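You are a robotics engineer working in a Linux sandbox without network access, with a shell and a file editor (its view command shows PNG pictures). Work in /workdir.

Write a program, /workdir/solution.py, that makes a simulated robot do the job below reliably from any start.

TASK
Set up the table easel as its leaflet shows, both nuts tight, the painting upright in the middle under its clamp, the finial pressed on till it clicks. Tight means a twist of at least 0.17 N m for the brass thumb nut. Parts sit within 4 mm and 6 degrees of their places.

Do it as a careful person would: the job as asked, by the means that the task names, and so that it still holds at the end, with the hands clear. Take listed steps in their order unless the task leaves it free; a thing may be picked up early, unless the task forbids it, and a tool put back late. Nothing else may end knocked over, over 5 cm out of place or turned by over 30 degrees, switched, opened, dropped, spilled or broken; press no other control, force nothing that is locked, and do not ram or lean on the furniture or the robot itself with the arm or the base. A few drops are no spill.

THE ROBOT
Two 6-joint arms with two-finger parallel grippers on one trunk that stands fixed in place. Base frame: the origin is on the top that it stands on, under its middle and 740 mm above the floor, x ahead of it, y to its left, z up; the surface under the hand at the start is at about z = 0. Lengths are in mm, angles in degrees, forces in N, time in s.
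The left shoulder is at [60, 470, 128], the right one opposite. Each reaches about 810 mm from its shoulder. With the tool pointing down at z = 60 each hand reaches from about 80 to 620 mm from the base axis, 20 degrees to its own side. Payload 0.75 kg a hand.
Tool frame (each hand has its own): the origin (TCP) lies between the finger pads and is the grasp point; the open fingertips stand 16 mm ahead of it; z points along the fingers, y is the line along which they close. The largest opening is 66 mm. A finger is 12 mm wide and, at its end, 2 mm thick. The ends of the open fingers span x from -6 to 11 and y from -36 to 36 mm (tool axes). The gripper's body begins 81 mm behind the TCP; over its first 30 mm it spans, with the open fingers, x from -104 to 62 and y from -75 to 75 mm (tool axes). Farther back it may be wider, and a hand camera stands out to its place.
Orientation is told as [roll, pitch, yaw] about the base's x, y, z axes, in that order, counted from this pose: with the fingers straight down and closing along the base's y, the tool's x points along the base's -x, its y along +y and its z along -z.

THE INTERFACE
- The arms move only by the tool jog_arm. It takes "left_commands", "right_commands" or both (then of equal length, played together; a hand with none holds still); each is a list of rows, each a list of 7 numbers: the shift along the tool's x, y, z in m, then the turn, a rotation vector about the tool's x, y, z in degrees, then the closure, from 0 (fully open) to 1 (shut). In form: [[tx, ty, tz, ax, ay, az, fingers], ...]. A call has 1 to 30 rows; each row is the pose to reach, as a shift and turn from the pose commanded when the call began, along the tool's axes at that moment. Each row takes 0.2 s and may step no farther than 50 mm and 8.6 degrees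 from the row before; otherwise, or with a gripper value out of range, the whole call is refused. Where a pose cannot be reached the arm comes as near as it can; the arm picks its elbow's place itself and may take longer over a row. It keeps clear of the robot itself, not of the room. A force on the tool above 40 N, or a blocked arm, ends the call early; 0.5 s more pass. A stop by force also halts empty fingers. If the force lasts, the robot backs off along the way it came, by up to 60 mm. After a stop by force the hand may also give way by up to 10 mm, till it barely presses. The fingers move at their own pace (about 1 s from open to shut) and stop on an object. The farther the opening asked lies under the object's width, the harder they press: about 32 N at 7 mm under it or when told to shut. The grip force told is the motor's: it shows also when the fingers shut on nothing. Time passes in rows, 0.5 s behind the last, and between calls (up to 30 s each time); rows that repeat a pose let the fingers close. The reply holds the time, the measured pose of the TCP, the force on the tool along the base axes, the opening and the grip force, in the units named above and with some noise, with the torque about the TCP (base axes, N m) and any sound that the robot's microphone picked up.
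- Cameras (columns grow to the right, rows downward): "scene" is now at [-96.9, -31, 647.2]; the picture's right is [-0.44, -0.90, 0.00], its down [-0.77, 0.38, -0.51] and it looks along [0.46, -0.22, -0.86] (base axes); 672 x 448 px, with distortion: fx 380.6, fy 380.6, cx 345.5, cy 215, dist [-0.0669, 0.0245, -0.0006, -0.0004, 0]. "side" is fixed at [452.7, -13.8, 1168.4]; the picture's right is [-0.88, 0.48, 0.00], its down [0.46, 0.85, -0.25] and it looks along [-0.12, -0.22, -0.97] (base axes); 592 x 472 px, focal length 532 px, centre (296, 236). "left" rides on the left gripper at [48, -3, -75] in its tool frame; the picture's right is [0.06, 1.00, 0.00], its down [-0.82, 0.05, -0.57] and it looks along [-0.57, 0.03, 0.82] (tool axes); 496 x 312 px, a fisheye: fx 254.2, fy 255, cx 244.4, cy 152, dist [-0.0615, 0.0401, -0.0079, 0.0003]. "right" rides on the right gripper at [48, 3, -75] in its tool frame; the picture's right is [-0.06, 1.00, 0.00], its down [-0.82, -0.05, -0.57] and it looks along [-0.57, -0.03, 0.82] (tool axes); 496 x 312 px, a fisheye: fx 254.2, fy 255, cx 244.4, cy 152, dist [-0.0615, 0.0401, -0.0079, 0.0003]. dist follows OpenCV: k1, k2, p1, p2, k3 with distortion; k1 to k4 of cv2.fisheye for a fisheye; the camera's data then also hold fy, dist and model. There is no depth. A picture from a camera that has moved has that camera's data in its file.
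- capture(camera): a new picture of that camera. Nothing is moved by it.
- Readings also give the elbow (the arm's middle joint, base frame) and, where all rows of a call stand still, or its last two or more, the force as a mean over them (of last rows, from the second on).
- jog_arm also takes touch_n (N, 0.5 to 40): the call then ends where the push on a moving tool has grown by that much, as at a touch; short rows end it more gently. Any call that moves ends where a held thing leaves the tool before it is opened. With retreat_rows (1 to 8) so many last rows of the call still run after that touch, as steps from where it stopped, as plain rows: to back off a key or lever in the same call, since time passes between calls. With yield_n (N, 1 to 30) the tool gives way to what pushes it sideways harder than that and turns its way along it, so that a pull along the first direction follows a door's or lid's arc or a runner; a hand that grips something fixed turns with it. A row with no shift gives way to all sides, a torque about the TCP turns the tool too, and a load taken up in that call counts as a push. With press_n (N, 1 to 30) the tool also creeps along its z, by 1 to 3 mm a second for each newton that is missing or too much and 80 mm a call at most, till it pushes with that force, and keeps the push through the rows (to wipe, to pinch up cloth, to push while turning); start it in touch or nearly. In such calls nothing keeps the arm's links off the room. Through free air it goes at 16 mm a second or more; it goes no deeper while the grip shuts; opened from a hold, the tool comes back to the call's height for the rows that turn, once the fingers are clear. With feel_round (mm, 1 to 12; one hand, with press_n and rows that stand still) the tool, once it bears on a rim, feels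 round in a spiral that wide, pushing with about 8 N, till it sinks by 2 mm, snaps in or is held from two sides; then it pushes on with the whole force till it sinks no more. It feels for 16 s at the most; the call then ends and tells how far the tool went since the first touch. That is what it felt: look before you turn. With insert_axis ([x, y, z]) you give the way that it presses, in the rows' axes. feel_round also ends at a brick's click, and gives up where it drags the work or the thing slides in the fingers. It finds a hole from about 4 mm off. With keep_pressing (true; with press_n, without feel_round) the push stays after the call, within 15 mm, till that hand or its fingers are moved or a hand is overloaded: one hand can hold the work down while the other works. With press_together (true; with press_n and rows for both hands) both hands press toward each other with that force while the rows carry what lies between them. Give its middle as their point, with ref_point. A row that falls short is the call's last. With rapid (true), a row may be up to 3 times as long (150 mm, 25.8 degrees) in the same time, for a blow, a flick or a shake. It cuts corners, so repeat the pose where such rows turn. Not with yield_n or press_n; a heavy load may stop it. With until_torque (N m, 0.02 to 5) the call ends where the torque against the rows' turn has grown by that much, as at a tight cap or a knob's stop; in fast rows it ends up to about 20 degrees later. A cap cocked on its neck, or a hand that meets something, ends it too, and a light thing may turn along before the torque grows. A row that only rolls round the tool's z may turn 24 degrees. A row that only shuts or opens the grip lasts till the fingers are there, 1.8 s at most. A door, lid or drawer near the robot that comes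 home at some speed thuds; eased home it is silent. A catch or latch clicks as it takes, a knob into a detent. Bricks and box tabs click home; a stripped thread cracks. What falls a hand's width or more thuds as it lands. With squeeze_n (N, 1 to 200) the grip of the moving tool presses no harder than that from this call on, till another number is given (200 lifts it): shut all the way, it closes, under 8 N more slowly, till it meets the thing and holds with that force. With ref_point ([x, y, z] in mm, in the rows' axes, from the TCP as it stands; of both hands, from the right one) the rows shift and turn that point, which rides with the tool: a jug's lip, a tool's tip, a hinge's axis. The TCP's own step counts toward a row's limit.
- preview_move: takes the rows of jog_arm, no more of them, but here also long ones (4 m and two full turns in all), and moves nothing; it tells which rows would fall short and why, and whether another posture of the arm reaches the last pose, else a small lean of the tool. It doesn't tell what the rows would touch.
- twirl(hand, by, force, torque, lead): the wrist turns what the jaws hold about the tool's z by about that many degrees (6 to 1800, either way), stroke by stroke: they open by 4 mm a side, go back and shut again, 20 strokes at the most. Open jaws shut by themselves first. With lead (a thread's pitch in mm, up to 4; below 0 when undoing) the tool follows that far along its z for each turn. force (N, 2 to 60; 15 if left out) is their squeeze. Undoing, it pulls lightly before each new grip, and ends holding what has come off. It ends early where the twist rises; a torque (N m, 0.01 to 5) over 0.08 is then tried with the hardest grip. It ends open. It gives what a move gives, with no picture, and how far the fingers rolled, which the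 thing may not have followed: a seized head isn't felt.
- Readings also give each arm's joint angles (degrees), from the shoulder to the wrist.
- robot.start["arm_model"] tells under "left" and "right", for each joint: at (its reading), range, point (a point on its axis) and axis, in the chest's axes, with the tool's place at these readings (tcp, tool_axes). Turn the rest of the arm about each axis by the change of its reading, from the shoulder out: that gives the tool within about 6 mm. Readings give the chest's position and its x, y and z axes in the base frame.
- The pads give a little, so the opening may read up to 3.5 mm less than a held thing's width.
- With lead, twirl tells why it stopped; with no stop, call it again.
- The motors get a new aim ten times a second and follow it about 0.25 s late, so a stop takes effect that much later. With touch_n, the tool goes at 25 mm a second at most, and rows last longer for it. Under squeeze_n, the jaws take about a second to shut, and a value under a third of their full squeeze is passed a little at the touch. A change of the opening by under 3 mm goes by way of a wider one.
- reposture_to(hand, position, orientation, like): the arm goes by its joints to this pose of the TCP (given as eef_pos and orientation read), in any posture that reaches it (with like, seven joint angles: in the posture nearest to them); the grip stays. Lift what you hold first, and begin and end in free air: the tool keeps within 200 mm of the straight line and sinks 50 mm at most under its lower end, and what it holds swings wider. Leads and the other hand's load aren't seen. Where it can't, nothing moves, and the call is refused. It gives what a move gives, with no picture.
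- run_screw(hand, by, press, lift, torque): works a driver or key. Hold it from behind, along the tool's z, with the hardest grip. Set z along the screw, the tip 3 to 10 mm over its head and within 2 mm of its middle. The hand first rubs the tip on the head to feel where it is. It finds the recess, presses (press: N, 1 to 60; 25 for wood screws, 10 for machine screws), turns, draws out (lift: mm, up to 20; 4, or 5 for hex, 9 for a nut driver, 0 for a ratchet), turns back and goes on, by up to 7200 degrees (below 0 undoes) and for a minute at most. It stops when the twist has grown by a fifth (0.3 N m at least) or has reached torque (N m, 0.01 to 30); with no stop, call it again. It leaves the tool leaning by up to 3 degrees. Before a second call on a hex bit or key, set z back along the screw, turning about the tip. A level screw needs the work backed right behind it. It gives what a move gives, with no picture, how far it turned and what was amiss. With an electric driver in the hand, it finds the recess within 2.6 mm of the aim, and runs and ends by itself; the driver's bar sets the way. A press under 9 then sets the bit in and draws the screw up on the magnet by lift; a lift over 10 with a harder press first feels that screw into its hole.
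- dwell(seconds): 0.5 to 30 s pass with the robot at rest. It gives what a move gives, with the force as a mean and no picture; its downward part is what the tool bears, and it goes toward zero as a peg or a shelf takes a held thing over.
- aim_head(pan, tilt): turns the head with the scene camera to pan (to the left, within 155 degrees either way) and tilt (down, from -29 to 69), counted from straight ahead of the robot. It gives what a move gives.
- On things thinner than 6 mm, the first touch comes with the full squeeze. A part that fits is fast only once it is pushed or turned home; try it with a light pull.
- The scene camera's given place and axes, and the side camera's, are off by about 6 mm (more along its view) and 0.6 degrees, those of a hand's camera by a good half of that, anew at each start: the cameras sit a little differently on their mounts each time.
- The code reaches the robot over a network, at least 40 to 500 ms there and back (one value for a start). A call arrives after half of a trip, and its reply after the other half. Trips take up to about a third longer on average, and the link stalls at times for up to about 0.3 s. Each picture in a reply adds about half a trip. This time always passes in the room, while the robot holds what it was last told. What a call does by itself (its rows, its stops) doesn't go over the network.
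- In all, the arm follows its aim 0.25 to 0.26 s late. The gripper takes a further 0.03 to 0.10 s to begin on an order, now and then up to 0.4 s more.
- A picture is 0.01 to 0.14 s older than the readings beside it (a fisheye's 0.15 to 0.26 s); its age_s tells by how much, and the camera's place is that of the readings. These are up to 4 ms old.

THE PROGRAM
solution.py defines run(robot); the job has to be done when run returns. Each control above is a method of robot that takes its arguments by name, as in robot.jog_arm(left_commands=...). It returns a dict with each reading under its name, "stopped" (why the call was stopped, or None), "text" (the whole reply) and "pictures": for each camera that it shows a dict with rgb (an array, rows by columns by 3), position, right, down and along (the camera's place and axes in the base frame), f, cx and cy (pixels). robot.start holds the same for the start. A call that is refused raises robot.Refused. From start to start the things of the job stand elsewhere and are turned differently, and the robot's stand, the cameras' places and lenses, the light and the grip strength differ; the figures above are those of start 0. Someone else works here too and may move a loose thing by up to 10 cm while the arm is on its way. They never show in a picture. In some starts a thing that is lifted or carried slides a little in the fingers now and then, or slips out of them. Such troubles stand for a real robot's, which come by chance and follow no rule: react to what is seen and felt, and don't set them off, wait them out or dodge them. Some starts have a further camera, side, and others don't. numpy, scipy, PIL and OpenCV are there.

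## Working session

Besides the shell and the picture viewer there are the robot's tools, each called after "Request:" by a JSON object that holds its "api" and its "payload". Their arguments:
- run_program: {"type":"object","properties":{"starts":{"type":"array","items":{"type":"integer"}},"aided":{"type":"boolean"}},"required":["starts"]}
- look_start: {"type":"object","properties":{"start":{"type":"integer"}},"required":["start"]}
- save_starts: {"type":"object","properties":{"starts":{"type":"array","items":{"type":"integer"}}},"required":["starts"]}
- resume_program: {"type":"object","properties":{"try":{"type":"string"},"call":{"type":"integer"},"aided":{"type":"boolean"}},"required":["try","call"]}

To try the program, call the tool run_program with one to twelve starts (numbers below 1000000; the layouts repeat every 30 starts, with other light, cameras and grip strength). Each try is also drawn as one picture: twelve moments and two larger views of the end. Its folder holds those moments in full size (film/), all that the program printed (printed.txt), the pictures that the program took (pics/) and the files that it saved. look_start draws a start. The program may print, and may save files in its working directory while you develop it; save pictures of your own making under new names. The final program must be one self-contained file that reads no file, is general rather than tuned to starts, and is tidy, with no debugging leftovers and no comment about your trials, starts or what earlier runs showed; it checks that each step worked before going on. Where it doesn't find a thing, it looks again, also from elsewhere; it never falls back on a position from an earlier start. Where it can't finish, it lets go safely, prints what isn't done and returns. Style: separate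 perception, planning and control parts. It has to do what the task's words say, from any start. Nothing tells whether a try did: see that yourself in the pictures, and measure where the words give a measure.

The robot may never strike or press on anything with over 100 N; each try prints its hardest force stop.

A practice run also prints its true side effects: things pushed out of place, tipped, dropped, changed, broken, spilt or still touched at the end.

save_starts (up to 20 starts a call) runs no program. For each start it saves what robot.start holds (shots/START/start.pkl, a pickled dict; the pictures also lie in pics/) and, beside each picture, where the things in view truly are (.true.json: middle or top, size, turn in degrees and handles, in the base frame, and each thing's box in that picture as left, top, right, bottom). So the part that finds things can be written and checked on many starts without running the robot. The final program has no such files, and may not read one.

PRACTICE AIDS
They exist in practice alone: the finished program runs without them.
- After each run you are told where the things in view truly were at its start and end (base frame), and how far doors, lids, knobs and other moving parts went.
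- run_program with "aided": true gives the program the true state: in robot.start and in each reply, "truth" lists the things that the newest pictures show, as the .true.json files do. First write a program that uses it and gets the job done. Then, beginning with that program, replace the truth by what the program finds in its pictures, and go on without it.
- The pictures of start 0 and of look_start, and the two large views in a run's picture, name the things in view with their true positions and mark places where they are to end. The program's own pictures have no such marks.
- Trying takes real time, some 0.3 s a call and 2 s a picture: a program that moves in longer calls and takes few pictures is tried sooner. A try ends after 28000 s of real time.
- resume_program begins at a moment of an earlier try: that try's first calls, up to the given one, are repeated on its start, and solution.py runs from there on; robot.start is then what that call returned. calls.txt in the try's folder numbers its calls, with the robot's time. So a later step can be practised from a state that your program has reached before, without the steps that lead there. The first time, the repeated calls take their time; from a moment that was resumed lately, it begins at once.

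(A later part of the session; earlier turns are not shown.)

```bash
cd /workdir && cat src/p30_vision.py src/p32_find.py
```

```text
# ----------------------------------------------------------------------------
# Perception: lenses, and the fit of a shape's edges to a picture
# ----------------------------------------------------------------------------
class View:
    """One picture with its lens. Points are given in the camera's own axes."""

    ZOOM = 2
    GAMMA = 2.2

    def __init__(self, picture, place=None, doubt=np.zeros((6, 6)), blockers=()):
        """The camera's place may be known better than it is told; doubt is its covariance."""
        self.doubt, self.blockers = doubt, list(blockers)
        self.rgb = np.asarray(picture["rgb"], np.float32)
        self.size = np.array(self.rgb.shape[1::-1])
        self.focal = np.array([picture["f"], picture.get("fy", picture["f"])], float)
        self.centre = np.array([picture["cx"], picture["cy"]], float)
        self.fisheye = picture.get("model") == "fisheye"
        self.dist = np.array(picture.get("dist", np.zeros(5)), float)
        u, _, vt = np.linalg.svd(np.array([picture["right"], picture["down"], picture["along"]], float).T)
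        self.pose = pose(picture["position"], u @ vt) if place is None else place
        red, green, blue = np.moveaxis(cv2.GaussianBlur((self.rgb / 255) ** self.GAMMA, (0, 0), 0.6), 2, 0)
        channels = np.dstack([(red + green + blue) / 3, red - blue, green - (red + blue) / 2])
        self.level = self.GAMMA * (cv2.GaussianBlur(channels[..., 0], (0, 0), 1.5) + 0.18 ** self.GAMMA)
        large = cv2.resize(channels, None, fx=self.ZOOM, fy=self.ZOOM, interpolation=cv2.INTER_CUBIC)
        self.slopes = [cv2.Sobel(large, cv2.CV_32F, i, 1 - i, scale=self.ZOOM / 8) for i in (1, 0)]

    def _fisheye_gain(self, angle):
        return np.polyval(np.r_[self.dist[3::-1], 1], angle ** 2)

    def _distort(self, x, y):
        k1, k2, p1, p2, k3 = self.dist
        r2 = np.minimum(x * x + y * y, 4.0)
        gain = 1 + r2 * (k1 + r2 * (k2 + r2 * k3))
        return x * gain + 2 * p1 * x * y + p2 * (r2 + 2 * x * x), y * gain + p1 * (r2 + 2 * y * y) + 2 * p2 * x * y

    def project(self, points):
        x, y, z = np.moveaxis(points, -1, 0)
        if self.fisheye:
            off_axis = np.maximum(np.hypot(x, y), 1e-9)
            angle = np.minimum(np.arctan2(off_axis, z), 1.4)
            scale = angle * self._fisheye_gain(angle) / off_axis
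            x, y = x * scale, y * scale
        else:
            x, y = self._distort(x / np.maximum(z, 1e-3), y / np.maximum(z, 1e-3))
        return np.stack([x, y], axis=-1) * self.focal + self.centre

    def rays(self, pixels):
        seen_x, seen_y = np.moveaxis((np.asarray(pixels, float) - self.centre) / self.focal, -1, 0)
        if self.fisheye:
            seen = angle = np.maximum(np.hypot(seen_x, seen_y), 1e-9)
            for _ in range(8):
                angle = seen / self._fisheye_gain(angle)
            return np.stack([seen_x * np.sin(angle) / seen, seen_y * np.sin(angle) / seen, np.cos(angle)], axis=-1)
        x, y = seen_x, seen_y
        for _ in range(10):
            bent_x, bent_y = self._distort(x, y)
            x, y = x + seen_x - bent_x, y + seen_y - bent_y
        return unit(np.stack([x, y, np.ones_like(x)], axis=-1))

    def shows(self, pixels, margin=3):
        inside = np.all((pixels > margin) & (pixels < self.size - 1 - margin), axis=-1)
        if self.fisheye:
            inside &= np.linalg.norm((pixels - self.centre) / self.focal, axis=-1) < 0.97
        return inside

    def colours(self, pixels):
        return sample(self.rgb, pixels)

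    def edge_strength(self, pixels, normals):
        """How sharply the colour changes across the normals, and only across them, at rows of pixels."""
        along_x, along_y = (sample(slope, (pixels + 0.5) * self.ZOOM - 0.5) for slope in self.slopes)
        nx, ny = normals[..., :1], normals[..., 1:]
        across = np.linalg.norm(along_x * nx + along_y * ny, axis=-1)
        along = np.linalg.norm(along_y * nx - along_x * ny, axis=-1)
        return np.maximum(across - 0.7 * along, 0)

    def edge_merits(self):
        """For each direction of the normal, a map of how much each pixel looks like an edge (0 to 1)."""
        along_x, along_y = (cv2.resize(slope, tuple(self.size), interpolation=cv2.INTER_AREA) for slope in self.slopes)
        xx, xy, yy = ((a * b).sum(axis=2) for a, b in ((along_x, along_x), (along_x, along_y), (along_y, along_y)))
        maps = []
        for angle in np.arange(DIRECTIONS) * np.pi / DIRECTIONS:
            cos, sin = np.float32(np.cos(angle)), np.float32(np.sin(angle))
            across = np.maximum(xx * cos * cos + 2 * xy * cos * sin + yy * sin * sin, 0)
            contrast = np.maximum(np.sqrt(across) - 0.7 * np.sqrt(np.maximum(xx + yy - across, 0)), 0) / self.level
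            maps.append(np.pad(contrast / (contrast + CLEAR_EDGE), MARGIN))
        return np.array(maps)

    def slid_merits(self, pixels, normals, extent):
        """The mean merit of edge pixels, for every slide of them all by up to extent (columns, rows)."""
        direction = np.round(np.arctan2(normals[:, 1], normals[:, 0]) * DIRECTIONS / np.pi).astype(int) % DIRECTIONS
        windows = np.lib.stride_tricks.sliding_window_view(self.edge_merits, tuple(2 * extent[::-1] + 1), axis=(1, 2))
        corner = np.clip(np.round(pixels).astype(int) + MARGIN - extent, 0, np.array(windows.shape[2:0:-1]) - 1)
        return windows[direction, corner[:, 1], corner[:, 0]].mean(axis=0)


DIRECTIONS, MARGIN = 12, 60
FAINT_EDGE, CLEAR_EDGE, SWELL = 0.018, 0.07, 0.25


def sample(image, pixels):
    """The image's values at an array of (column, row) places."""
    flat = np.asarray(pixels, np.float32).reshape(-1, 2)
    width = 4096
    grid = np.resize(flat, (len(flat) // width + 1, width, 2))
    values = cv2.remap(image, grid, None, cv2.INTER_LINEAR, borderMode=cv2.BORDER_REPLICATE)
    return values.reshape((-1,) + image.shape[2:])[:len(flat)].reshape(np.shape(pixels)[:-1] + image.shape[2:])


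def visible_edges(view, shape, frame, blockers=()):
    """Edge points, tangents and outward directions (in the shape's axes) that the view shows with the shape at frame."""
    eye = inverse(frame)[:3, 3]
    points, tangents, outward = shape.edges(eye)
    pixels = view.project(apply(frame, points))
    keep = np.flatnonzero(view.shows(pixels) & (np.linalg.norm(np.cross(tangents, unit(eye - points)), axis=1) > 0.06))
    lifted = (points + 0.15 * outward)[keep]
    hidden = shape.hides(lifted, eye)
    for other, other_frame in blockers:
        relative = inverse(other_frame) @ frame
        hidden |= other.hides(apply(relative, lifted), apply(relative, eye))
    keep = keep[~hidden]
    keep = keep[np.sort(np.unique(np.round(pixels[keep]) @ (1, 4096), return_index=True)[1])]
    return points[keep], tangents[keep], outward[keep]


def edge_pixels(view, frames, points, tangents):
    """Where edge points lie in the picture, and the normals there; for one frame or a stack of them."""
    rotation, position = np.swapaxes(frames[..., :3, :3], -1, -2), frames[..., None, :3, 3]
    pixels = view.project(points @ rotation + position)
    along = unit(view.project((points + 0.2 * tangents) @ rotation + position) - pixels)
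    return pixels, np.stack([-along[..., 1], along[..., 0]], axis=-1)


def find_edges(view, pixels, normals, reach):
    """For each pixel, the offset along its normal to the likeliest edge, and that edge's clearness (0 to 1)."""
    steps = np.arange(-reach - 0.5, reach + 0.75, 0.5)
    places = pixels[:, None] + steps[:, None] * normals[:, None]
    strength = view.edge_strength(places, normals[:, None])
    before, at, after = strength[:, :-2], strength[:, 1:-1], strength[:, 2:]
    contrast = at / sample(view.level, places[:, 1:-1])
    merit = ((at >= before) & (at > after)) * np.sqrt(contrast) * np.exp(-0.5 * (steps[1:-1] / (0.7 * reach)) ** 2)
    rows, best = np.arange(len(pixels)), merit.argmax(axis=1)
    before, at, after = before[rows, best], at[rows, best], after[rows, best]
    offsets = steps[1:-1][best] + 0.25 * (after - before) / np.maximum(2 * at - before - after, 1e-6)
    clearness = np.clip((contrast[rows, best] - FAINT_EDGE) / (CLEAR_EDGE - FAINT_EDGE), 0, 1) * (merit[rows, best] > 0)
    return np.where(clearness > 0, offsets, 0), clearness


def pixel_rates(view, frame, points):
    """How points move in the picture with a twist of their shape: an array of points by 2 by 6."""
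    pixels = view.project(apply(frame, points))
    return np.stack([view.project(apply(frame @ from_twist(0.01 * twist), points)) - pixels for twist in np.eye(6)], -1) / 0.01


def edge_rates(view, frame, points, normals, outward):
    """How edge points move along their normals with a twist of their shape and, seventh, as it swells."""
    rates = np.einsum("ni,nij->nj", normals, pixel_rates(view, frame, points))
    return np.c_[rates, (rates[:, :3] * outward).sum(axis=1)]


def with_swell(covariance):
    """The information of a prior on a shape's twist and on how much fatter it shows than it is."""
    information = np.pad(np.linalg.inv(covariance), (0, 1))
    information[6, 6] = SWELL ** -2
    return information


def spreads(*sigmas):
    return np.diag(np.square(np.array(sigmas, float)))


def carried(covariance, frame):
    """A twist's covariance, told anew for a frame that rides along and lies at frame."""
    back = frame[:3, :3].T
    lever = np.cross(np.eye(3), frame[:3, 3]).T * np.pi / 180
    adjoint = np.block([[back, back @ lever], [np.zeros((3, 3)), back]])
    return adjoint @ covariance @ adjoint.T


ROUGH, NUDGED, STEADY = spreads(10, 10, 0.3, 0.2, 0.2, 7), spreads(6, 6, 0.1, 0.05, 0.05, 4), spreads(1, 1, 0.1, 0.05, 0.05, 0.4)
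PLAY, STUCK = spreads(0.7, 0.7, 0.4, 1.2, 1.2, 1.5), spreads(1, 1, 9, 2, 2, 2)
GRIP, SLIP = spreads(0.9, 0.5, 0.7, 1.5, 2.5, 1.5), spreads(3, 0.6, 4, 1.5, 5, 1.5)
"""Covariances: of the base, seen from afar, maybe pushed, or left alone; of a part on the easel, seated or maybe not;
and of one in the fingers, as taken or maybe slipped, told in the tool's axes at the pinch."""


class Fit(collections.namedtuple("Fit", "frame covariance share count")):
    """A frame with its covariance, and the share and count of the edge points that were matched there."""

    @property
    def evidence(self):
        """How many more points were matched than a wrong fit may match by chance."""
        return self.count * (1 - 0.5 / max(self.share, 0.1))


def fit_shape(view, shape, guess, covariance, blockers=(), start=None, reaches=(5, 3.5, 2.5, 2, 1.5)):
    """Lays the shape's edges on the picture's. The guess and its covariance weigh in as prior knowledge."""
    prior = with_swell(covariance)
    frame = guess if start is None else start
    information, matched = prior, np.zeros(1)
    for reach in reaches:
        points, tangents, outward = visible_edges(view, shape, frame, blockers)
        if len(points) < 8:
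            return Fit(guess, covariance, 0.0, 0)
        pixels, normals = edge_pixels(view, frame, points, tangents)
        offsets, clearness = find_edges(view, pixels, normals, reach)
        rates = edge_rates(view, frame, points, normals, outward)
        away = np.r_[to_twist(inverse(guess) @ frame), 0]
        change = np.zeros(7)
        for softness in np.array([0.7, 0.45, 0.3, 0.3]) * reach:
            weights = clearness / (1 + ((offsets - rates @ change) / softness) ** 2) ** 2
            information = prior + rates.T @ (rates * weights[:, None])
            change = np.linalg.solve(information, rates.T @ (weights * offsets) - prior @ away)
        frame = frame @ from_twist(change[:6])
        matched = (clearness > 0.1) & (np.abs(offsets - rates @ change) < 0.8)
    return Fit(frame, np.linalg.inv(information)[:6, :6], matched.mean(), int(matched.sum()))


def search_shape(view, shape, guess, covariance, blockers=(), tries=3):
    """Like fit_shape, for a guess that may be far off: first slides the edges over the picture, in steps along
    the doubt that changes their pattern the most."""
    points, tangents, _ = visible_edges(view, shape, guess, blockers)
    if len(points) < 8:
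        return Fit(guess, covariance, 0.0, 0)
    every = max(1, len(points) // 150)
    points, tangents = points[::every], tangents[::every]
    root = np.linalg.cholesky(covariance)
    rates = pixel_rates(view, guess, points) @ root
    slide_rates = rates.mean(axis=0)
    _, gains, doubts = np.linalg.svd((rates - slide_rates).reshape(-1, 6) / np.sqrt(len(points)), full_matrices=False)
    scatter = slide_rates @ doubts[1:].T @ doubts[1:] @ slide_rates.T + np.eye(2)
    extent = np.minimum(np.ceil(3 * np.sqrt(np.diag(scatter))), MARGIN).astype(int)
    slides = np.stack(np.meshgrid(*(np.arange(-side, side + 1) for side in extent)), axis=-1).reshape(-1, 2)
    distances = np.einsum("ni,ij,nj->n", slides, np.linalg.inv(scatter), slides)
    twist_for_slide = root @ doubts[1:].T @ doubts[1:] @ slide_rates.T @ np.linalg.inv(scatter)
    count = min(int(2.7 * gains[0] / 1.3), 25)
    starts = []
    for amount in np.arange(-count, count + 1) * 2.7 / (count + 0.5):
        frame = guess @ from_twist(amount * root @ doubts[0])
        pixels, normals = edge_pixels(view, frame, points, tangents)
        scores = view.slid_merits(pixels, normals, extent).ravel() * np.exp(-0.012 * (distances + amount ** 2))
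        for _ in range(tries):
            best = scores.argmax()
            starts.append((scores[best], frame, pixels.mean(axis=0) + slides[best], twist_for_slide @ slides[best]))
            scores = scores * (np.abs(slides - slides[best]).max(axis=1) > 3)
    fits = [fit_shape(view, shape, guess, covariance, blockers, reaches=(3, 2.5, 2, 1.5))]
    for _, frame, aim, twist in sorted(starts, key=lambda start: -start[0])[:tries]:
        frame = moved(frame, guess[:3, :3] @ twist[:3]) @ pose(rotation=turn(twist[3:]))
        centre = apply(frame, points.mean(axis=0))
        miss = aim - view.project(apply(frame, points)).mean(axis=0)
        frame = moved(frame, view.rays(view.project(centre) + miss) * np.linalg.norm(centre) - centre)
        fits.append(fit_shape(view, shape, guess, covariance, blockers, frame))
    prior = np.linalg.inv(covariance)
    aways = [to_twist(inverse(guess) @ fit.frame) for fit in fits]
    return max(zip(fits, aways), key=lambda pair: pair[0].evidence - 0.3 * pair[1] @ prior @ pair[1])[0]


def locate(view, kind, frame, doubt, others=(), tries=3, rides_along=False):
    """Searches for a part about a frame in the room, with the other things in the way; the fit is told in the room."""
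    to_camera = inverse(view.pose)
    guess = to_camera @ frame
    blockers = view.blockers + [(other.kind.shape, to_camera @ other.frame) for other in others]
    fit = search_shape(view, kind.shape, guess, doubt if rides_along else doubt + carried(view.doubt, guess), blockers, tries)
    return fit._replace(frame=view.pose @ fit.frame)


def doubt_left(view, kind, frame, doubt, blockers, point):
    """The variances along a part's axes that would stay for a point of it if the view showed the part at frame."""
    points, tangents, outward = visible_edges(view, kind.shape, frame, blockers)
    rates = edge_rates(view, frame, points, edge_pixels(view, frame, points, tangents)[1], outward)
    return np.diag(carried(np.linalg.inv(with_swell(doubt) + 0.5 * rates.T @ rates)[:6, :6], pose(point)))[:3]
# ----------------------------------------------------------------------------
# Perception: finding things anywhere in a picture, by colour and outline
# ----------------------------------------------------------------------------
TABLE = np.array([(-20.0, 700.0), (-660.0, 280.0)])
COLOURS = {"light wood": ((0.09, 0.36), (-0.56, -0.15), (-0.85, 2)), "dark wood": ((0.12, 0.7), (-0.6, -0.04), (-2.6, -0.35)),
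           "brass": ((0.03, 0.4), (-3, -0.48), (-1.6, 2)), "green": ((-0.4, -0.055), (-0.3, -0.04), (-1.3, 0.3)),
           "painted": ((-1, -0.035), (-1.5, 0.2), (-1.2, 2)), "white": ((-0.05, 0.08), (-0.15, 0.03), (0.09, 2)),
           "red": ((0.28, 3), (-0.22, 0.3), (-2, 2)), "blue": ((-2, 0.1), (-0.05, 3), (-2.5, -0.12))}
"""The ranges of log(red / green), log(blue / green) and log(green), counted from the table's grey."""

Find = collections.namedtuple("Find", "merit frame")


def table_grid(spacing, limits=TABLE):
    xs, ys = np.meshgrid(*(np.arange(low, high, spacing) for low, high in limits))
    return np.c_[xs.ravel(), ys.ravel(), np.zeros(xs.size)]


@functools.cache
def probes(kind):
    """Points well within a part for each of its colours, and points that span its outline."""
    chance, inner = np.random.default_rng(0), collections.defaultdict(list)
    for solid, colour in zip(kind.shape.solids, kind.colours):
        points = apply(solid.frame, chance.uniform(*solid.bounds, size=(400, 3)))
        depth = min(1.5, np.ptp(solid.bounds, axis=0).min() / 4)
        points = points[(solid.distance(points) < -depth) & kind.shape.contains(points)]
        inner[colour].extend(points[:int(np.ptp(solid.bounds, axis=0).prod() ** (1 / 3) * 3) + 1])
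    hull = kind.shape.points[ConvexHull(kind.shape.points).vertices]
    return ({colour: chance.permutation(points)[:48] for colour, points in inner.items()}, chance.permutation(hull)[:32])


class Finder:
    """Looks for things in a view, apart from what is known to show in it."""

    def __init__(self, view, hiding=Bulk()):
        self.view, self.to_camera, self.known, self.maps = view, inverse(view.pose), [], {}
        self.free = view.shows(np.dstack(np.meshgrid(*map(np.arange, view.size))), 1).astype(np.float32)
        self.cover(Bulk.joined([hiding, *(shape.bulk.at(view.pose @ frame) for shape, frame in view.blockers)]))
        red, green, blue = np.moveaxis(np.log(cv2.GaussianBlur(view.rgb, (0, 0), 0.7) + 8), 2, 0)
        tones = np.dstack([red - green, blue - green, green])
        pixels = self.pixels(table_grid(12))
        table = sample(tones, pixels[view.shows(pixels)])
        table = table[(table[:, 2] > np.log(70)) & (np.abs(table[:, :2]).max(axis=1) < 0.18)]
        self.tones = tones - (np.median(table, axis=0) if len(table) else np.float32([0, 0, 4.9]))
        burnt = self.tones[red > np.log(250)]
        self.tones[red > np.log(250), 0] = np.maximum(burnt[:, 0], np.minimum(-0.8 * burnt[:, 1], 0.2))

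    def pixels(self, points):
        return self.view.project(apply(self.to_camera, points))

    def cover(self, bulk):
        corners = np.array(list(itertools.product(np.linspace(-1, 1, 3), repeat=3)))
        for frame, half in zip(bulk.frames, bulk.halves):
            pixels = self.pixels(apply(frame, corners * half))
            if self.view.shows(pixels).any():
                outline = cv2.convexHull(np.clip(pixels, -2000, 2000).round().astype(np.int32))
                cv2.fillConvexPoly(self.free, outline, 0.0)

    def add(self, *things):
        self.known += things
        self.cover(Bulk.joined(thing.bulk.grown(12 if thing.kind is LEAFLET else 2) for thing in things))

    def shown(self, kind, frame, others):
        """The pixels of those points within a part that are in view and that no other thing hides, and their share."""
        points = apply(self.to_camera @ frame, next(iter(probes(kind)[0].values())))
        pixels = self.view.project(points)
        is_shown = self.view.shows(pixels)
        for shape, place in self.view.blockers + [(other.kind.shape, self.to_camera @ other.frame) for other in others]:
            is_shown &= ~shape.hides(apply(inverse(place), points), inverse(place)[:3, 3])
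        return pixels[is_shown], is_shown.mean()

    def colour_share(self, kind, frame, others):
        pixels, share = self.shown(kind, frame, others)
        return sample(self.likeness(kind.colours[0]), pixels).mean() if share else 0.0

    def likeness(self, colour):
        """A map of how much each pixel has the colour (0 to 1)."""
        if colour not in self.maps and colour == "printed":
            paper = cv2.morphologyEx(self.tones[..., 2], cv2.MORPH_CLOSE, np.ones((9, 9)))
            ink = cv2.GaussianBlur(np.minimum(paper - self.tones[..., 2], 0.3), (0, 0), 3)
            ink = cv2.morphologyEx(ink, cv2.MORPH_CLOSE, np.ones((15, 15)))
            self.maps[colour] = np.clip(np.minimum(ink / 0.04 - 0.5, paper / 0.1 + 1.5), 0, 1)
        if colour not in self.maps:
            low, high = np.float32(COLOURS[colour]).T
            within = np.minimum(self.tones - low, high - self.tones) / np.float32([0.04, 0.06, 0.12])
            self.maps[colour] = np.clip(within.min(axis=2) + 0.5, 0, 1)
        return self.maps[colour]

    def share(self, colour, pixels):
        """For rows of pixels, how much of the free ones have the colour, and how much of them is free."""
        free = sample(self.free, pixels)
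        return (sample(self.likeness(colour), pixels) * free).sum(axis=1) / (free.sum(axis=1) + 1), free.mean(axis=1)

    def colour_merits(self, kind, frame, shifts):
        """For shifts of a frame: how much more a part there would have its colour within its outline than round it."""
        inner, hull = probes(kind)
        merits = np.zeros(len(shifts))
        for colour, points in inner.items():
            share, free = self.share(colour, self.pixels(shifts[:, None] + apply(frame, points)))
            merits += share * np.minimum(2 * free, 0.7 + 0.3 * free) / len(inner)
        likely = np.flatnonzero(merits > 0.25)
        if len(likely):
            angles = np.arange(16) * np.pi / 8
            ways = np.c_[np.cos(angles), np.sin(angles)]
            pixels = self.pixels(shifts[likely, None] + apply(frame, hull))
            rim = np.take_along_axis(pixels, (pixels @ ways.T).argmax(axis=1)[..., None], axis=1) + 3.5 * ways
            rim = np.concatenate([rim + share * (np.roll(rim, 1, axis=1) - rim) for share in (0.2, 0.5, 0.8)], axis=1)
            merits[likely] -= 0.8 * self.share(kind.colours[0], rim)[0]
        return merits

    def guesses(self, kind, rests, limits):
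        """Frames of a part that rests on the table in one of some poses, by colour alone, the best first."""
        colour, points = next(iter(probes(kind)[0].items()))
        near, found = cv2.blur(self.likeness(colour) * self.free, (9, 9)), []
        grid = table_grid(2 + min(np.prod(np.sort(kind.shape.high - kind.shape.low)[:2]) ** 0.5 / 8, 10), limits)
        pixels = functools.cache(lambda height: self.pixels(grid + height * Z))
        for rest in rests:
            middle = apply(rest, points.mean(axis=0))
            spots = grid[sample(near, pixels(round(middle[2]))) > 0.04] - middle * (1, 1, 0)
            merits = self.colour_merits(kind, rest, spots)
            found += [Find(merits[index], moved(rest, spots[index])) for index in np.argsort(-merits)[:60]]
        return sorted((find for find in found if find.merit > 0.2), key=lambda find: -find.merit)

    def verified(self, kind, frame):
        """The fit of a part's edges about a frame, with the merit of edges and colour together."""
        doubt = lying_doubt(frame, 3 + kind.shape.radius / 15, 5)
        fit = locate(self.view, kind, frame, doubt, self.known, 3 + int(kind.shape.radius / 40), rides_along=True)
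        return Find(min(fit.share, fit.count / 16) + self.colour_merits(kind, fit.frame, np.zeros((1, 3)))[0], fit.frame)

    def find(self, kind, rests, limits=TABLE):
        """The best fit of a part in one of its resting poses."""
        tried, best = [], Find(0.0, None)
        for guess in self.guesses(kind, rests, limits):
            if len(tried) > 4 + len(rests) / 12 or guess.merit + 1.15 < best.merit:
                break
            if not any(is_alike(kind, guess.frame, other) for other in tried):
                tried.append(guess.frame)
                best = max(best, self.verified(kind, guess.frame), key=lambda find: find.merit)
        return best


def upright_poses(kind):
    return [spin(Z, yaw) for yaw in np.arange(0, kind.symmetry or 1, 15 if kind.shape.radius < 40 else 7.5)]


def tumbled_poses(kind):
    """The poses of a part that rests on the table on a side or on its top, with its middle over the origin."""
    poses = []
    for rest in kind.rests:
        rest = moved(rest, -apply(rest, kind.shape.centre) * (1, 1, 0) - kind.shape.bulk.at(rest).lowest() * Z)
        is_round = abs(rest[2, 2]) > 0.9 and not kind.symmetry
        poses += [spin(Z, yaw) @ rest for yaw in np.arange(0, 1 if is_round else 360, 15 if kind.shape.radius < 40 else 7.5)]
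    return poses


def lying_doubt(frame, across, yaw):
    """The covariance of a part that rests on the table in whatever pose, told in its own axes."""
    return carried(spreads(across, across, 0.3, 0.2, 0.2, yaw), pose(rotation=frame))


def is_alike(kind, frame, other):
    """Whether a part would show about the same at two frames."""
    away = np.linalg.norm(apply(frame, kind.shape.centre) - apply(other, kind.shape.centre))
    return away < 8 + kind.shape.radius / 10 and any(np.trace(frame[:3, :3].T @ (other @ like)[:3, :3]) > 2.7
                                                    for like in kind.turns)


def find_side_wall(finder):
    """The shaded line where the wall at the robot's right meets the table, as the x axis of a frame."""
    frames = [lying(250, y, yaw) for y, yaw in itertools.product(np.arange(-720.0, -550, 2), np.arange(-6, 6.1, 0.5))]
    points = np.array([apply(frame, np.linspace(-200, 300, 60)[:, None] * X) for frame in frames])
    table, wall = (finder.pixels(points + aside * Y) for aside in (7, -7))
    free = np.prod([sample(finder.free, pixels) * finder.view.shows(pixels) for pixels in (table, wall)], axis=0)
    steps = np.minimum(np.abs(sample(finder.tones, table) - sample(finder.tones, wall)).sum(axis=2), 0.3)
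    merits = (steps * free).sum(axis=1) / (free.sum(axis=1) + 20) / 0.3
    return frames[merits.argmax()]
```

```bash
cd /workdir && cat src/p35_calib.py src/p37_room.py
```

```text
# ----------------------------------------------------------------------------
# Perception: what an arm's joint readings and its camera's mount are off by
# ----------------------------------------------------------------------------
MOUNT_DOUBT = spreads(4, 4, 7, 0.3, 0.3, 0.3)
POSE_NOISE = spreads(0.45, 0.45, 0.45, 0.1, 0.1, 0.1)


def whitener(covariance):
    return np.linalg.inv(np.linalg.cholesky(covariance))


class Calibration:
    """Fits the joints' offsets, the camera's mount and the base's place on the table to sightings of the base."""

    def __init__(self, side, base, base_sigmas):
        self.side, self.rough_base = side, base
        self.sigmas = np.array([0.6, 0.6, 0.6, 3, 3, 3, *np.sqrt(np.diag(MOUNT_DOUBT)), *base_sigmas])
        self.state, self.covariance = np.zeros(15), spreads(*self.sigmas)
        self.sightings, self.fingers = [], None

    def unpacked(self, state):
        return state[:6], NOMINAL_MOUNT[self.side] @ from_twist(state[6:12]), self.rough_base @ lying(*state[12:])

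    def base_in_camera(self, state, reading):
        offsets, mount, base = self.unpacked(state)
        return inverse(tool_at(self.side, reading + offsets) @ mount) @ base

    def expected(self, reading):
        """Where the camera should see the base at these joint readings, and the covariance of that."""
        frame = self.base_in_camera(self.state, reading)
        rates = np.array([to_twist(inverse(frame) @ self.base_in_camera(self.state + 0.01 * step, reading)) / 0.01
                          for step in np.eye(15)]).T
        return frame, rates @ self.covariance @ rates.T + carried(POSE_NOISE, frame)

    def residuals(self, state):
        parts = [state / self.sigmas]
        for reading, frame, weight in self.sightings:
            parts.append(weight @ to_twist(inverse(frame) @ self.base_in_camera(state, reading)))
        if self.fingers:
            miss = to_twist(inverse(self.unpacked(state)[1] @ self.fingers.frame))
            parts.append(whitener(self.fingers.covariance) @ miss)
        return np.concatenate(parts)

    def add(self, view, reading, others):
        """Takes up a picture made with open fingers; tells whether the base showed in it."""
        tool = inverse(NOMINAL_MOUNT[self.side])
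        fingers = search_shape(view, OPEN_FINGERS, tool, carried(MOUNT_DOUBT, tool), tries=6)
        if fingers.share > (self.fingers.share if self.fingers else 0.6):
            self.fingers = fingers
            self.solve()
        guess, doubt = self.expected(reading)
        _, mount, base = self.unpacked(self.state)
        blockers = finger_blockers(mount, FULL_OPENING)
        blockers += [(other.kind.shape, guess @ inverse(base) @ other.frame) for other in others]
        fit = search_shape(view, BASE.shape, guess, 2 * doubt + spreads(1, 1, 1, 0.3, 0.3, 0.3), blockers, tries=8)
        if fit.share < 0.62 or fit.count < 120:
            return False
        self.sightings.append((reading, fit.frame, whitener(fit.covariance + carried(POSE_NOISE, fit.frame))))
        self.solve()
        return True

    def solve(self):
        result = least_squares(self.residuals, self.state, loss="soft_l1", f_scale=2.5, xtol=1e-4)
        self.state, self.covariance = result.x, np.linalg.inv(result.jac.T @ result.jac)
# ----------------------------------------------------------------------------
# Perception: what stands where
# ----------------------------------------------------------------------------
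OTHER_KIT = Bulk.of([(150, 700), (290, 700), (0, 85)], [(350, 700), (245, 290), (0, 85)])
FIXTURES = Bulk.joined([Bulk.of([(720, 900), (-900, 900), (0, 1200)], [(-50, 50), (-50, 50), (0, 35)],
                                [(-150, 26), (-40, 40), (0, 900)], [(-200, 20), (-130, 110), (560, 900)]),
                        OTHER_KIT, *(PEDESTAL_BULK.at(pose(shoulder)) for shoulder in SHOULDER.values())])
"""The back wall, the head with its pole and foot, the other kit's end of the table, and the arms' pedestals."""
WALL_FOOT = Wires([[(x, 0, 0), (x + 100, 0, 0)] for x in range(-200, 300, 100)])


class Room:
    """The fixtures, the things on the table, and by their names the parts of the easel as far as it is built."""

    FOUND = 1.25

    def __init__(self):
        self.things, self.easel, self.mistakes = [], {}, []
        self.wall, self.wall_margin = lying(250, -680, 0), 25.0

    @property
    def fixtures(self):
        return Bulk.joined([FIXTURES, Bulk.of([(-900, 700), (-300, self.wall_margin), (0, 1200)]).at(self.wall)])

    def others(self, *but):
        return [thing for thing in self.things if thing not in but]

    def of_kind(self, kind):
        return [thing for thing in self.things if thing.kind is kind]

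    def missing(self):
        """The kinds of the kit's parts whose place isn't known, large ones first."""
        wanted = collections.Counter(step.kind for step in STEPS) - collections.Counter(thing.kind for thing in self.things)
        return sorted(wanted.elements(), key=lambda kind: -np.prod(kind.shape.high - kind.shape.low))

    def empty_holes(self):
        """The frames of the rack's wide holes that nothing stands in."""
        holes = [rack.frame @ place for rack in self.of_kind(RACK) for kind, place in CONTENTS[RACK] if kind is POST]
        return [hole for hole in holes if all(np.linalg.norm(thing.frame[:3, 3] - hole[:3, 3]) > 20 for thing in self.things
                                              if thing.kind.grasps)]

    def move(self, thing, frame):
        """Notes a thing's new frame; what stands in or on it goes along."""
        for rider in self.things:
            if rider.holder is thing:
                rider.frame = frame @ inverse(thing.frame) @ rider.frame
        thing.frame = frame

    def shift_all(self, offset):
        """Corrects all that was seen from the head by the same offset, and tells it."""
        self.wall = moved(self.wall, offset)
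        for thing in self.things:
            thing.frame = moved(thing.frame, offset)
        return offset

    def note(self, finder, kind, frame, holder=None):
        thing = Thing(kind, frame, holder)
        self.things.append(thing)
        finder.add(thing)
        return thing

    def attach(self, thing, step):
        """Notes that a part is on the easel."""
        thing.step, thing.holder = step, self.easel["base"]
        self.easel[step.name] = thing

    def forget(self, thing):
        """Notes that a part isn't where it was thought to be."""
        self.things.remove(thing)
        self.mistakes.append(thing)
        if thing.step:
            del self.easel[thing.step.name]

    def doubt(self, place, radius):
        """Notes that what stands on the table round a place has to be looked at anew."""
        for thing in self.things:
            if thing.holder is None and np.linalg.norm(thing.frame[:2, 3] - place[:2]) < radius + thing.kind.shape.radius:
                thing.is_rough = thing.kind is not LEAFLET

    def furnish(self, finder):
        """Finds the base, the rack, the painting on its stand and the leaflet; tells whether all are known now."""
        facing = [spin(Z, yaw) for yaw in range(-130, -49, 5)]
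        for kind, looks, poses in ((BASE, BASE, upright_poses(BASE)), (RACK, FULL_RACK, upright_poses(FULL_RACK)),
                                   (STAND, FULL_STAND, facing), (LEAFLET, LEAFLET, facing)):
            found = Find(0.0, None) if self.of_kind(kind) else finder.find(looks, poses)
            if found.merit > self.FOUND - 0.15:
                thing = self.note(finder, kind, found.frame)
                for part, place in CONTENTS.get(kind, ()):
                    self.note(finder, part, found.frame @ place, thing)
                if kind is BASE:
                    self.easel["base"], thing.step = thing, BASE_STEP
        return all(self.of_kind(kind) for kind in (BASE, RACK, STAND, LEAFLET))

    def search(self, finder, may_lie=False):
        """Notes the missing parts that show, upright or maybe tumbled. A find counts less where one was mistaken before."""
        for kind in self.missing():
            found = finder.find(kind, upright_poses(kind))
            if may_lie:
                tumbled = finder.find(kind, tumbled_poses(kind))
                found = tumbled if tumbled.merit > found.merit + 0.05 else found
            if found.merit > self.FOUND:
                mistakes = sum(thing.kind is kind and is_alike(kind, thing.frame, found.frame) for thing in self.mistakes)
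                if found.merit - 0.15 * mistakes > self.FOUND:
                    self.note(finder, kind, found.frame)

    def confirm(self, finder, thing, is_near=False):
        """Measures a thing anew in a hand's view; tells whether it showed about where it was thought to be."""
        doubt = lying_doubt(thing.frame, *((2, 2) if is_near else (10, 7) if thing.is_rough else (5, 4)))
        yaws = MISTAKABLE.get(thing.kind, (0,)) if thing.is_rough and thing.frame[2, 2] > 0.9 else (0,)
        fit = max((locate(finder.view, thing.kind, thing.frame @ spin(Z, yaw), doubt, self.others(thing), 6) for yaw in yaws),
                  key=lambda fit: fit.evidence)
        colour = finder.colour_share(thing.kind, fit.frame, self.others(thing))
        if fit.count < 12 or fit.share < 0.66 - 0.36 * colour or colour < 0.2 and fit.count < 35:
            return False
        self.move(thing, fit.frame)
        thing.is_rough = False
        return True

    def follow(self, finder, thing):
        """Finds the base, the rack or the stand anew, as it may have been pushed aside with what it holds."""
        finder = Finder(finder.view, OTHER_KIT)
        finder.add(*(other for other in self.others(thing) if other.holder is not thing))
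        looks = FULL_STAND if any(other.holder is thing for other in self.of_kind(PAINTING)) and thing.kind is STAND else thing.kind
        found = finder.find(looks, [spin(Z, yaw_of(thing.frame) + yaw) for yaw in range(-40, 41, 5)],
                            thing.frame[:2, 3:] + (-140, 140))
        if found.merit > self.FOUND:
            self.move(thing, found.frame)
            self.confirm(finder, thing)

    def refresh(self, finder):
        """Measures the things in doubt that a hand's view shows well; forgets loose parts that are gone."""
        for thing in [thing for thing in self.things if thing.is_rough]:
            is_shown = finder.shown(thing.kind, thing.frame, self.others(thing))[1] > (0.8 if thing.kind.grasps else 0.25)
            if is_shown and not self.confirm(finder, thing):
                if thing.kind in (BASE, RACK, STAND):
                    self.follow(finder, thing)
                elif thing.kind.grasps and thing.holder is None:
                    self.forget(thing)

    def measure_wall(self, view):
        """Measures the side wall's foot more closely, if that hasn't been done and the view shows it."""
        if self.wall_margin < 10:
            return
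        to_camera = inverse(view.pose)
        blockers = view.blockers + [(thing.kind.shape, to_camera @ thing.frame) for thing in self.things]
        fit = search_shape(view, WALL_FOOT, to_camera @ self.wall, spreads(0.1, 15, 0.1, 0.1, 0.1, 1), blockers)
        if fit.share > 0.8 and fit.count > 50:
            self.wall, self.wall_margin = view.pose @ fit.frame, 8.0

    def measure_base(self, view, doubt):
        """Finds the base anew in a picture, and with it all that stands on it; tells whether it showed.
        If much of it should have shown and didn't, it is in doubt."""
        base = self.easel["base"]
        fit = locate(view, BASE, lying(*base.frame[:2, 3], yaw_of(base.frame)), doubt, self.others(base))
        if fit.share < 0.55 or fit.count < 60:
            base.is_rough |= 0 < fit.share < 0.4 and fit.count / fit.share > 200
            return False
        self.move(base, fit.frame)
        base.is_rough = False
        return True
```

```bash
cd /workdir && cat src/p40_plan.py
```

```text
# ----------------------------------------------------------------------------
# Planning: grasps, seats, viewpoints and routes that the arm reaches and that touch nothing
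# ----------------------------------------------------------------------------
PARKED = np.array([0.0, -12, 82, 0, 106, 0])
HOVER, PICK_PLAY, RELEASE_PLAY, ROUTE_MARGIN = 25.0, 18.0, 11.0, 18.0
PECK_ABOVE, PECK_BELOW, PECK_INSIDE = 3.0, -4.0, -6.5

Choice = collections.namedtuple("Choice", "cost label")
Plan = collections.namedtuple("Plan", "cost side thing grasp opening tool spot", defaults=(None,) * 6)
"""How to pick a part: the grasp, with the opening and the tool's pose for it; and a spot, if it is only to be put aside."""
NO_CHOICE, NO_PLAN = Choice(np.inf, None), Plan(np.inf)


def posture(side, tool):
    """The joint angles for a pose of the tool, if they lie within their ranges."""
    joints = joints_for(side, tool)
    if joints is not None and np.all(joints > JOINT_RANGES[:, 0]) and np.all(joints < JOINT_RANGES[:, 1]):
        return joints
    return None


def strain(joints):
    """A cost that grows toward the ends of the joints' ranges."""
    spare = np.minimum(joints - JOINT_RANGES[:, 0], JOINT_RANGES[:, 1] - joints)
    return np.sum(3 * np.exp(-spare / (8, 6, 10, 15, 7, 15))) + abs(joints[3]) / 150 + abs(joints[5]) / 400


def sweep(side, start, end):
    """About how far (mm) the hand's outer parts go between two postures."""
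    step = np.abs(joint_rates(side, (start + end) / 2) @ (end - start))
    return np.linalg.norm(step[:3]) + 2.6 * np.linalg.norm(step[3:])


def opening_for(width, play):
    return min(width + play, FULL_OPENING)


def clear_height(kind, in_hand, up=Z):
    """How far the fingers have to rise to be clear of a part that they stood round; up is told in its axes."""
    level = pose(rotation=Rotation.align_vectors([Z], [up])[0].as_matrix())
    top = -kind.shape.bulk.at(POINTING_DOWN @ level).lowest()
    return top - fingers_bulk(0).at(level @ inverse(in_hand)).lowest() + 10


def clear_above(thing, tool):
    """The pose from which the tool comes down to a grasp."""
    up = thing.frame[:3, 2] if thing.step else Z
    return moved(tool, up * clear_height(thing.kind, inverse(tool) @ thing.frame, up @ thing.frame[:3, :3]))


def as_built(thing):
    """Takes points from where they are meant to be, in the base's axes, to where this part on the easel has them."""
    return thing.frame @ inverse(thing.step.place)


def seat_for(step, easel):
    """Where the part has to go, as the parts that guide it really stand."""
    corners = 10.0 * np.array(list(itertools.product((-1, 1), repeat=3)))
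    meant = np.concatenate([point + corners for _, point in step.gates])
    found = np.concatenate([apply(as_built(easel[guide]), point + corners) for guide, point in step.gates])
    rotation = Rotation.align_vectors(found - found.mean(axis=0), meant - meant.mean(axis=0))[0].as_matrix()
    return pose(found.mean(axis=0) - rotation @ meant.mean(axis=0), rotation) @ step.place


def gate_frame(step, index, easel):
    guide, point = step.gates[index]
    return pose(apply(as_built(easel[guide]), point), seat_for(step, easel))


def mouth_frame(step, index, height):
    """The frame on the part that passes along a gate's z, while it is so high over the gate.

    A part with two gates side by side takes them one by one: it see-saws about its other end.
    """
    mouths = [apply(inverse(step.place), point) * (1, 1, 0) for _, point in step.gates]
    across = mouths[index - 1] - mouths[index]
    rise = (PECK_INSIDE if index else PECK_ABOVE) - height
    return pose(mouths[index], turn(np.degrees(np.cross(Z, across) * rise / (across @ across + 1))))


def cheaper(best, plan, extra):
    """The plan with an extra cost, if it beats the best one so far."""
    return plan._replace(cost=plan.cost + extra) if plan.cost + extra < best.cost else best


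def blockers_for(seen, things, to_camera):
    return [(thing.kind.shape, to_camera @ thing.frame) for thing in things if thing is not seen]


class Planner:
    """Plans for one arm in the room, as if the ignored things weren't there and the other arm were parked.

    The fingers open wider than a part by play, and all obstacles count as larger by slack.
    """

    def __init__(self, arm, room, *ignored, play=PICK_PLAY, slack=0.0):
        self.arm, self.side, self.play = arm, arm.side, play
        other = next(side for side in SIDES if side != arm.side)
        self.obstacles = Bulk.joined([room.fixtures, *arm_bulks(other, PARKED, fingers_bulk(FULL_OPENING)),
                                      *(thing.bulk for thing in room.others(arm.held, *ignored))]).grown(slack)

    def room_round(self, joints, load):
        """The least gap from the arm and its load (told in the tool's axes) to things, the table and the arm itself."""
        shoulder, upper, fore, hand = arm_bulks(self.side, joints, load)
        return min(Bulk.joined([upper, fore, hand]).gap(self.obstacles), hand.gap(Bulk.joined([shoulder, upper])),
                   hand.lowest(), guard_gap(self.side, tool_at(self.side, joints - self.arm.offsets)) - self.arm.guard_error)

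    def crowding(self, joints, opening):
        """A cost that grows as the arm and its fingers come near things, endless where they might touch."""
        arm_gap, fingers = self.room_round(joints, Bulk()), fingers_bulk(opening).at(tool_at(self.side, joints))
        if arm_gap < 3 or fingers.lowest() < 0.5:
            return np.inf
        finger_gap = fingers.gap(self.obstacles)
        return np.inf if finger_gap < 0.5 else 4 * np.exp(-arm_gap / 10) + 2 * np.exp(-finger_gap / 4)

    def cheapest(self, ways, opening):
        """The best of some ways, each given as a cost, the poses of the tool that it takes and a label."""
        reached = []
        for cost, tools, label in ways:
            postures = (posture(self.side, tool) for tool in tools)
            postures = list(itertools.takewhile(lambda joints: joints is not None, postures))
            if len(postures) == len(tools):
                reached.append((cost + max(map(strain, postures)), postures, label))
        best = NO_CHOICE
        for cost, postures, label in sorted(reached, key=lambda way: way[0]):
            total = cost
            for joints in postures:
                if total < best.cost:
                    total = max(total, cost + self.crowding(joints, opening))
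            if total < best.cost:
                best = Choice(total, label)
        return best

    def pick(self, thing, grasp):
        """The plan to pick a part with a grasp, in the best of the part's like turns."""
        ways, opening = [], opening_for(grasp.width, self.play)
        for like in thing.kind.turns:
            tool = thing.frame @ like @ grasp.tool
            rise = max(1.0 - fingers_bulk(opening).at(tool).lowest(), 0)
            if tool[2, 2] < -0.2 and rise < 6:
                tool = moved(tool, rise * Z)
                swing = np.linalg.norm(difference(tool, self.arm.tool)[3:]) / 90
                shunned = sum(6 * np.exp(-np.linalg.norm(difference(tool, failed)) / 10) for failed in thing.failed_picks)
                ways.append((grasp.cost + rise / 3 + swing + shunned, (tool, clear_above(thing, tool)), tool))
        choice = self.cheapest(ways, opening)
        return Plan(choice.cost, self.side, thing, grasp, opening, choice.label)

    def first_look(self, plan):
        """A posture for a look at a part, drawn back from the pose above it as there is room."""
        above = clear_above(plan.thing, plan.tool)
        looks = [(0.0, above @ shift(z=-45)), (1.0, moved(above, 45 * Z)), (2.0, above @ shift(z=-22))]
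        choice = self.cheapest([(cost, [tool], tool) for cost, tool in looks], plan.opening)
        return posture(self.side, above if choice.label is None else choice.label)

    def seating(self, step, seat, in_hand, width, near=None):
        """In which of its like turns to put the part on, and how high to let go; the label holds the two."""
        ways, hand = [], inverse(in_hand)
        clear = max(step.entry + HOVER, clear_height(step.kind, in_hand))
        for like, release in itertools.product(step.kind.turns, np.arange(0, step.slide + 1, 5)):
            tools = [seat @ shift(z=height) @ like @ hand for height in (release, (release + clear) / 2, clear)]
            swing = 0.0 if near is None else np.linalg.norm(difference(tools[-1], near)[3:]) / 30
            ways.append((swing + release / 15, tools, (like, release)))
        return self.cheapest(ways, opening_for(width, RELEASE_PLAY))

    def transfer(self, thing, step, seat, dearest=SURE_GRASP):
        """The best plan whose grasp serves both to pick the part and to put it on its seat."""
        best = NO_PLAN
        for grasp in thing.kind.grasps:
            if grasp.cost < best.cost and grasp.cost <= dearest:
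                plan = self.pick(thing, grasp)
                if plan.cost < best.cost:
                    best = cheaper(best, plan, self.seating(step, seat, inverse(grasp.tool), grasp.width).cost)
        return best

    def free_spots(self, kind):
        """Frames for a part on the open table within this arm's reach, the handiest for the right arm first."""
        spots = []
        for x, y in itertools.product(range(150, 421, 30), range(-510, 151, 30)):
            frame = lying(x, y, -90)
            gap = kind.shape.bulk.at(frame).gap(self.obstacles)
            away = {side: np.hypot(*(frame[:2, 3] - SHOULDER[side][:2])) for side in SIDES}
            if gap > 35 and away[self.side] < 640:
                spots.append((abs(away["right"] - 400) / 4 - gap, frame))
        spots = [frame for _, frame in sorted(spots, key=lambda spot: spot[0])[:30:3]]
        return [spot @ spin(Z, yaw) for spot in spots for yaw in ((0, 30, -30) if kind.symmetry > 90 else (0,))]

    def relay(self, thing, spots, cost_from):
        """The best plan to put a part down on one of some spots; cost_from tells what it costs to go on from there."""
        plans = (self.pick(thing, grasp) for grasp in thing.kind.grasps)
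        plans = sorted((plan for plan in plans if plan.cost < np.inf), key=lambda plan: plan.cost)[:4]
        best = NO_PLAN
        for spot in spots if plans else ():
            for plan in plans:
                cost = self.seating(on_table(thing.kind, spot), spot, inverse(plan.grasp.tool), plan.grasp.width).cost
                if plan.cost + cost < best.cost - 0.5:
                    best = cheaper(best, plan._replace(spot=spot), cost + cost_from(spot))
                    break
        return best

    def lookout(self, step, seat, easel):
        """A posture near the one above the seat from which the guiding parts show best past the held one."""
        in_hand, load, lens = self.arm.in_hand, self.arm.load, self.arm.last_view
        above = seat @ shift(z=step.entry + HOVER) @ inverse(in_hand)
        axes, mount = (easel["base"].frame @ step.place)[:3, :3], NOMINAL_MOUNT[self.side]
        best = Choice(np.inf, posture(self.side, above))
        for offset in sorted(itertools.product((-70, -35, 0, 35, 70), (-70, -45, -22, 0, 22, 45), (0, 40)), key=np.linalg.norm):
            tool = moved(above, axes @ offset)
            joints, cost = posture(self.side, tool), np.linalg.norm(offset) / 500
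            if cost + 0.1 > best.cost or joints is None or self.room_round(joints, load) < 9:
                continue
            to_camera = inverse(tool @ mount)
            cost += strain(joints) / 30
            for guide, point in ((easel[name], point) for name, point in step.gates):
                blockers = [*blockers_for(guide, easel.values(), to_camera), *lens.blockers,
                            (step.kind.shape, inverse(mount) @ in_hand)]
                point = apply(inverse(guide.step.place), point)
                cost += np.sqrt(doubt_left(lens, guide.kind, to_camera @ guide.frame, PLAY, blockers, point)[:2].sum())
            if cost < best.cost:
                best = Choice(cost, joints)
        return best.label

    def viewpoints(self, target, distances, margin=35):
        """Postures from which the hand's camera sees a point from above, beyond the fingers."""
        sight, result = turn(Y * -18) @ Z, []
        for yaw, roll, tilt in itertools.product(range(0, 360, 30), (-25, 0, 25), (-20, 0, 25, 50)):
            rotation = (spin(Z, yaw) @ spin(X, roll) @ POINTING_DOWN @ spin(Y, tilt))[:3, :3]
            for distance in distances:
                position = target - rotation @ (NOMINAL_MOUNT[self.side][:3, 3] + distance * sight)
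                joints = posture(self.side, pose(position, rotation))
                if (rotation @ sight)[2] < -0.7 and joints is not None and strain(joints) < 2.2:
                    if self.room_round(joints, self.arm.load if self.arm.held else fingers_bulk(FULL_OPENING)) > margin:
                        result.append(joints)
                        break
        return result

    def overlook(self, spot):
        """A posture nearby from which the hand's camera looks steeply down on a spot, or None."""
        def cost(joints):
            eye = (tool_at(self.side, joints) @ NOMINAL_MOUNT[self.side])[:3, 3]
            return angle_between(eye - spot, Z) / 15 + strain(joints) + sweep(self.side, self.arm.joints, joints) / 500

        return min(self.viewpoints(spot, (300, 360)), key=cost, default=None)

    def inspections(self, thing, easel):
        """Postures nearby from which the camera sees the base and how high a part sits on the easel, the best first."""
        start, lens = self.arm.joints, self.arm.last_view
        postures, choices = self.viewpoints(apply(thing.frame, thing.kind.shape.centre), (170, 230)), []
        for joints in sorted(postures, key=lambda joints: sweep(self.side, start, joints))[:24]:
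            to_camera = inverse(tool_at(self.side, joints) @ NOMINAL_MOUNT[self.side])
            cost = sweep(self.side, start, joints) / 900 + strain(joints) / 10
            for seen, doubt, axes in ((thing, STUCK, [2]), (easel["base"], ROUGH, [0, 1])):
                blockers = blockers_for(seen, easel.values(), to_camera) + finger_blockers(NOMINAL_MOUNT[self.side], FULL_OPENING)
                cost += np.sqrt(doubt_left(lens, seen.kind, to_camera @ seen.frame, doubt, blockers, (0, 0, 0))[axes].sum())
            choices.append(Choice(cost, joints))
        return [choice.label for choice in sorted(choices, key=lambda choice: choice.cost)]

    def route(self, goal):
        """Postures from where the arm is to the goal, to be joined in the joints; None if no way is found."""
        start, load = self.arm.joints, self.arm.load
        ends = [(joints, self.room_round(joints, load)) for joints in (start, goal)]

        def is_free(joints):
            needed = min(ROUTE_MARGIN, *(gap - 1.5 + 0.12 * sweep(self.side, end, joints) for end, gap in ends))
            return self.room_round(joints, load) > needed

        def is_open(a, b):
            count = int(sweep(self.side, a, b) / 16) + 2
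            shares = sorted(np.arange(1, count) / count, key=lambda share: (round(share * count) % 4, abs(share - 0.5)))
            return all(is_free(a + share * (b - a)) for share in shares)

        if is_open(start, goal):
            return [start, goal]
        routes = [[[start]], [[goal]]]
        for via in self.detours(start, goal):
            if is_free(via):
                joined = [next((route + [via] for route in half[:4] if is_open(route[-1], via)), None) for half in routes]
                if all(joined):
                    return joined[0] + joined[1][-2::-1]
                for half, route in zip(routes, joined):
                    if route:
                        half.insert(1, route)
        return None

    def detours(self, start, goal):
        """Postures to go by: first those raised over the two ends and between them, then others at random."""
        for rise, share in itertools.product((50, 110, 180), (0.5, 0, 1)):
            joints = posture(self.side, moved(tool_at(self.side, start + share * (goal - start)), Z * rise))
            if joints is not None:
                yield joints
        chance = np.random.default_rng(0)
        for count in range(250):
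            joints = start + chance.uniform() * (goal - start) + (0, -8, -8, 0, 0, 0)
            joints = joints + chance.normal(size=6) * (12, 14, 14, 8, 16, 12) * (0.6 + count / 150)
            yield np.clip(joints, *JOINT_RANGES.T)


def plan_work(arms, room, step, things, ignored=(), **leeway):
    """The best plan for one of some parts: to bring it to the step's seat, or else to where the right arm can do that."""
    seat, best = seat_for(step, room.easel), NO_PLAN
    for is_relay, side, thing in itertools.product((False, True), SIDES, things):
        planner = Planner(arms[side], room, thing, *ignored, **leeway)
        extra = 3.5 * is_relay + 1.5 * (side == "left")
        if best.cost > extra + 2.5 + step.slide / 10:
            finisher = Planner(arms["right"], room, thing)
            plan = planner.relay(thing, spots_for(planner, room, thing),
                                 lambda spot: finisher.transfer(Thing(thing.kind, spot), step, seat).cost
                                 ) if is_relay else planner.transfer(thing, step, seat)
            best = cheaper(best, plan, extra)
    return best


def spots_for(planner, room, thing):
    """Where a part may be put aside: a brush in an empty hole of the rack, else on the open table."""
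    holes = room.empty_holes() if thing.kind.shape is BRUSH_SHAPE else []
    return holes or planner.free_spots(thing.kind)


def plan_clearing(arms, room, step, things):
    """A plan to put aside one of the fewest loose parts that keep the hand from one of some parts."""
    for count, thing in itertools.product((1, 2), things):
        loose = [other for other in room.others(thing) if other.kind.grasps and other.step is None]
        nearest = sorted(loose, key=lambda other: np.linalg.norm(other.frame[:2, 3] - thing.frame[:2, 3]))
        for group in itertools.combinations(nearest[:4], count):
            if plan_work(arms, room, step, [thing], group).cost < np.inf:
                planners = ((Planner(arms[side], room, other), other) for side, other in itertools.product(SIDES, group))
                plans = (planner.relay(other, spots_for(planner, room, other),
                                       lambda spot: 2000 / np.linalg.norm(spot[:2, 3] - thing.frame[:2, 3]))
                         for planner, other in planners)
                return next((plan for plan in plans if plan.cost < np.inf), NO_PLAN)
    return NO_PLAN


def choose_work(arms, room, step):
    """What to pick next for a step: with room to spare if that can be, else with less, or after clearing the way."""
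    things = [thing for thing in room.of_kind(step.kind) if thing.step is None]
    for make_plan, leeway in ((plan_work, {}), (plan_work, {"play": 9, "slack": -2}), (plan_clearing, {}),
                              (plan_work, {"play": 9, "slack": -6})):
        plan = make_plan(arms, room, step, things, **leeway)
        if plan.cost < np.inf:
            return plan
    return NO_PLAN
```

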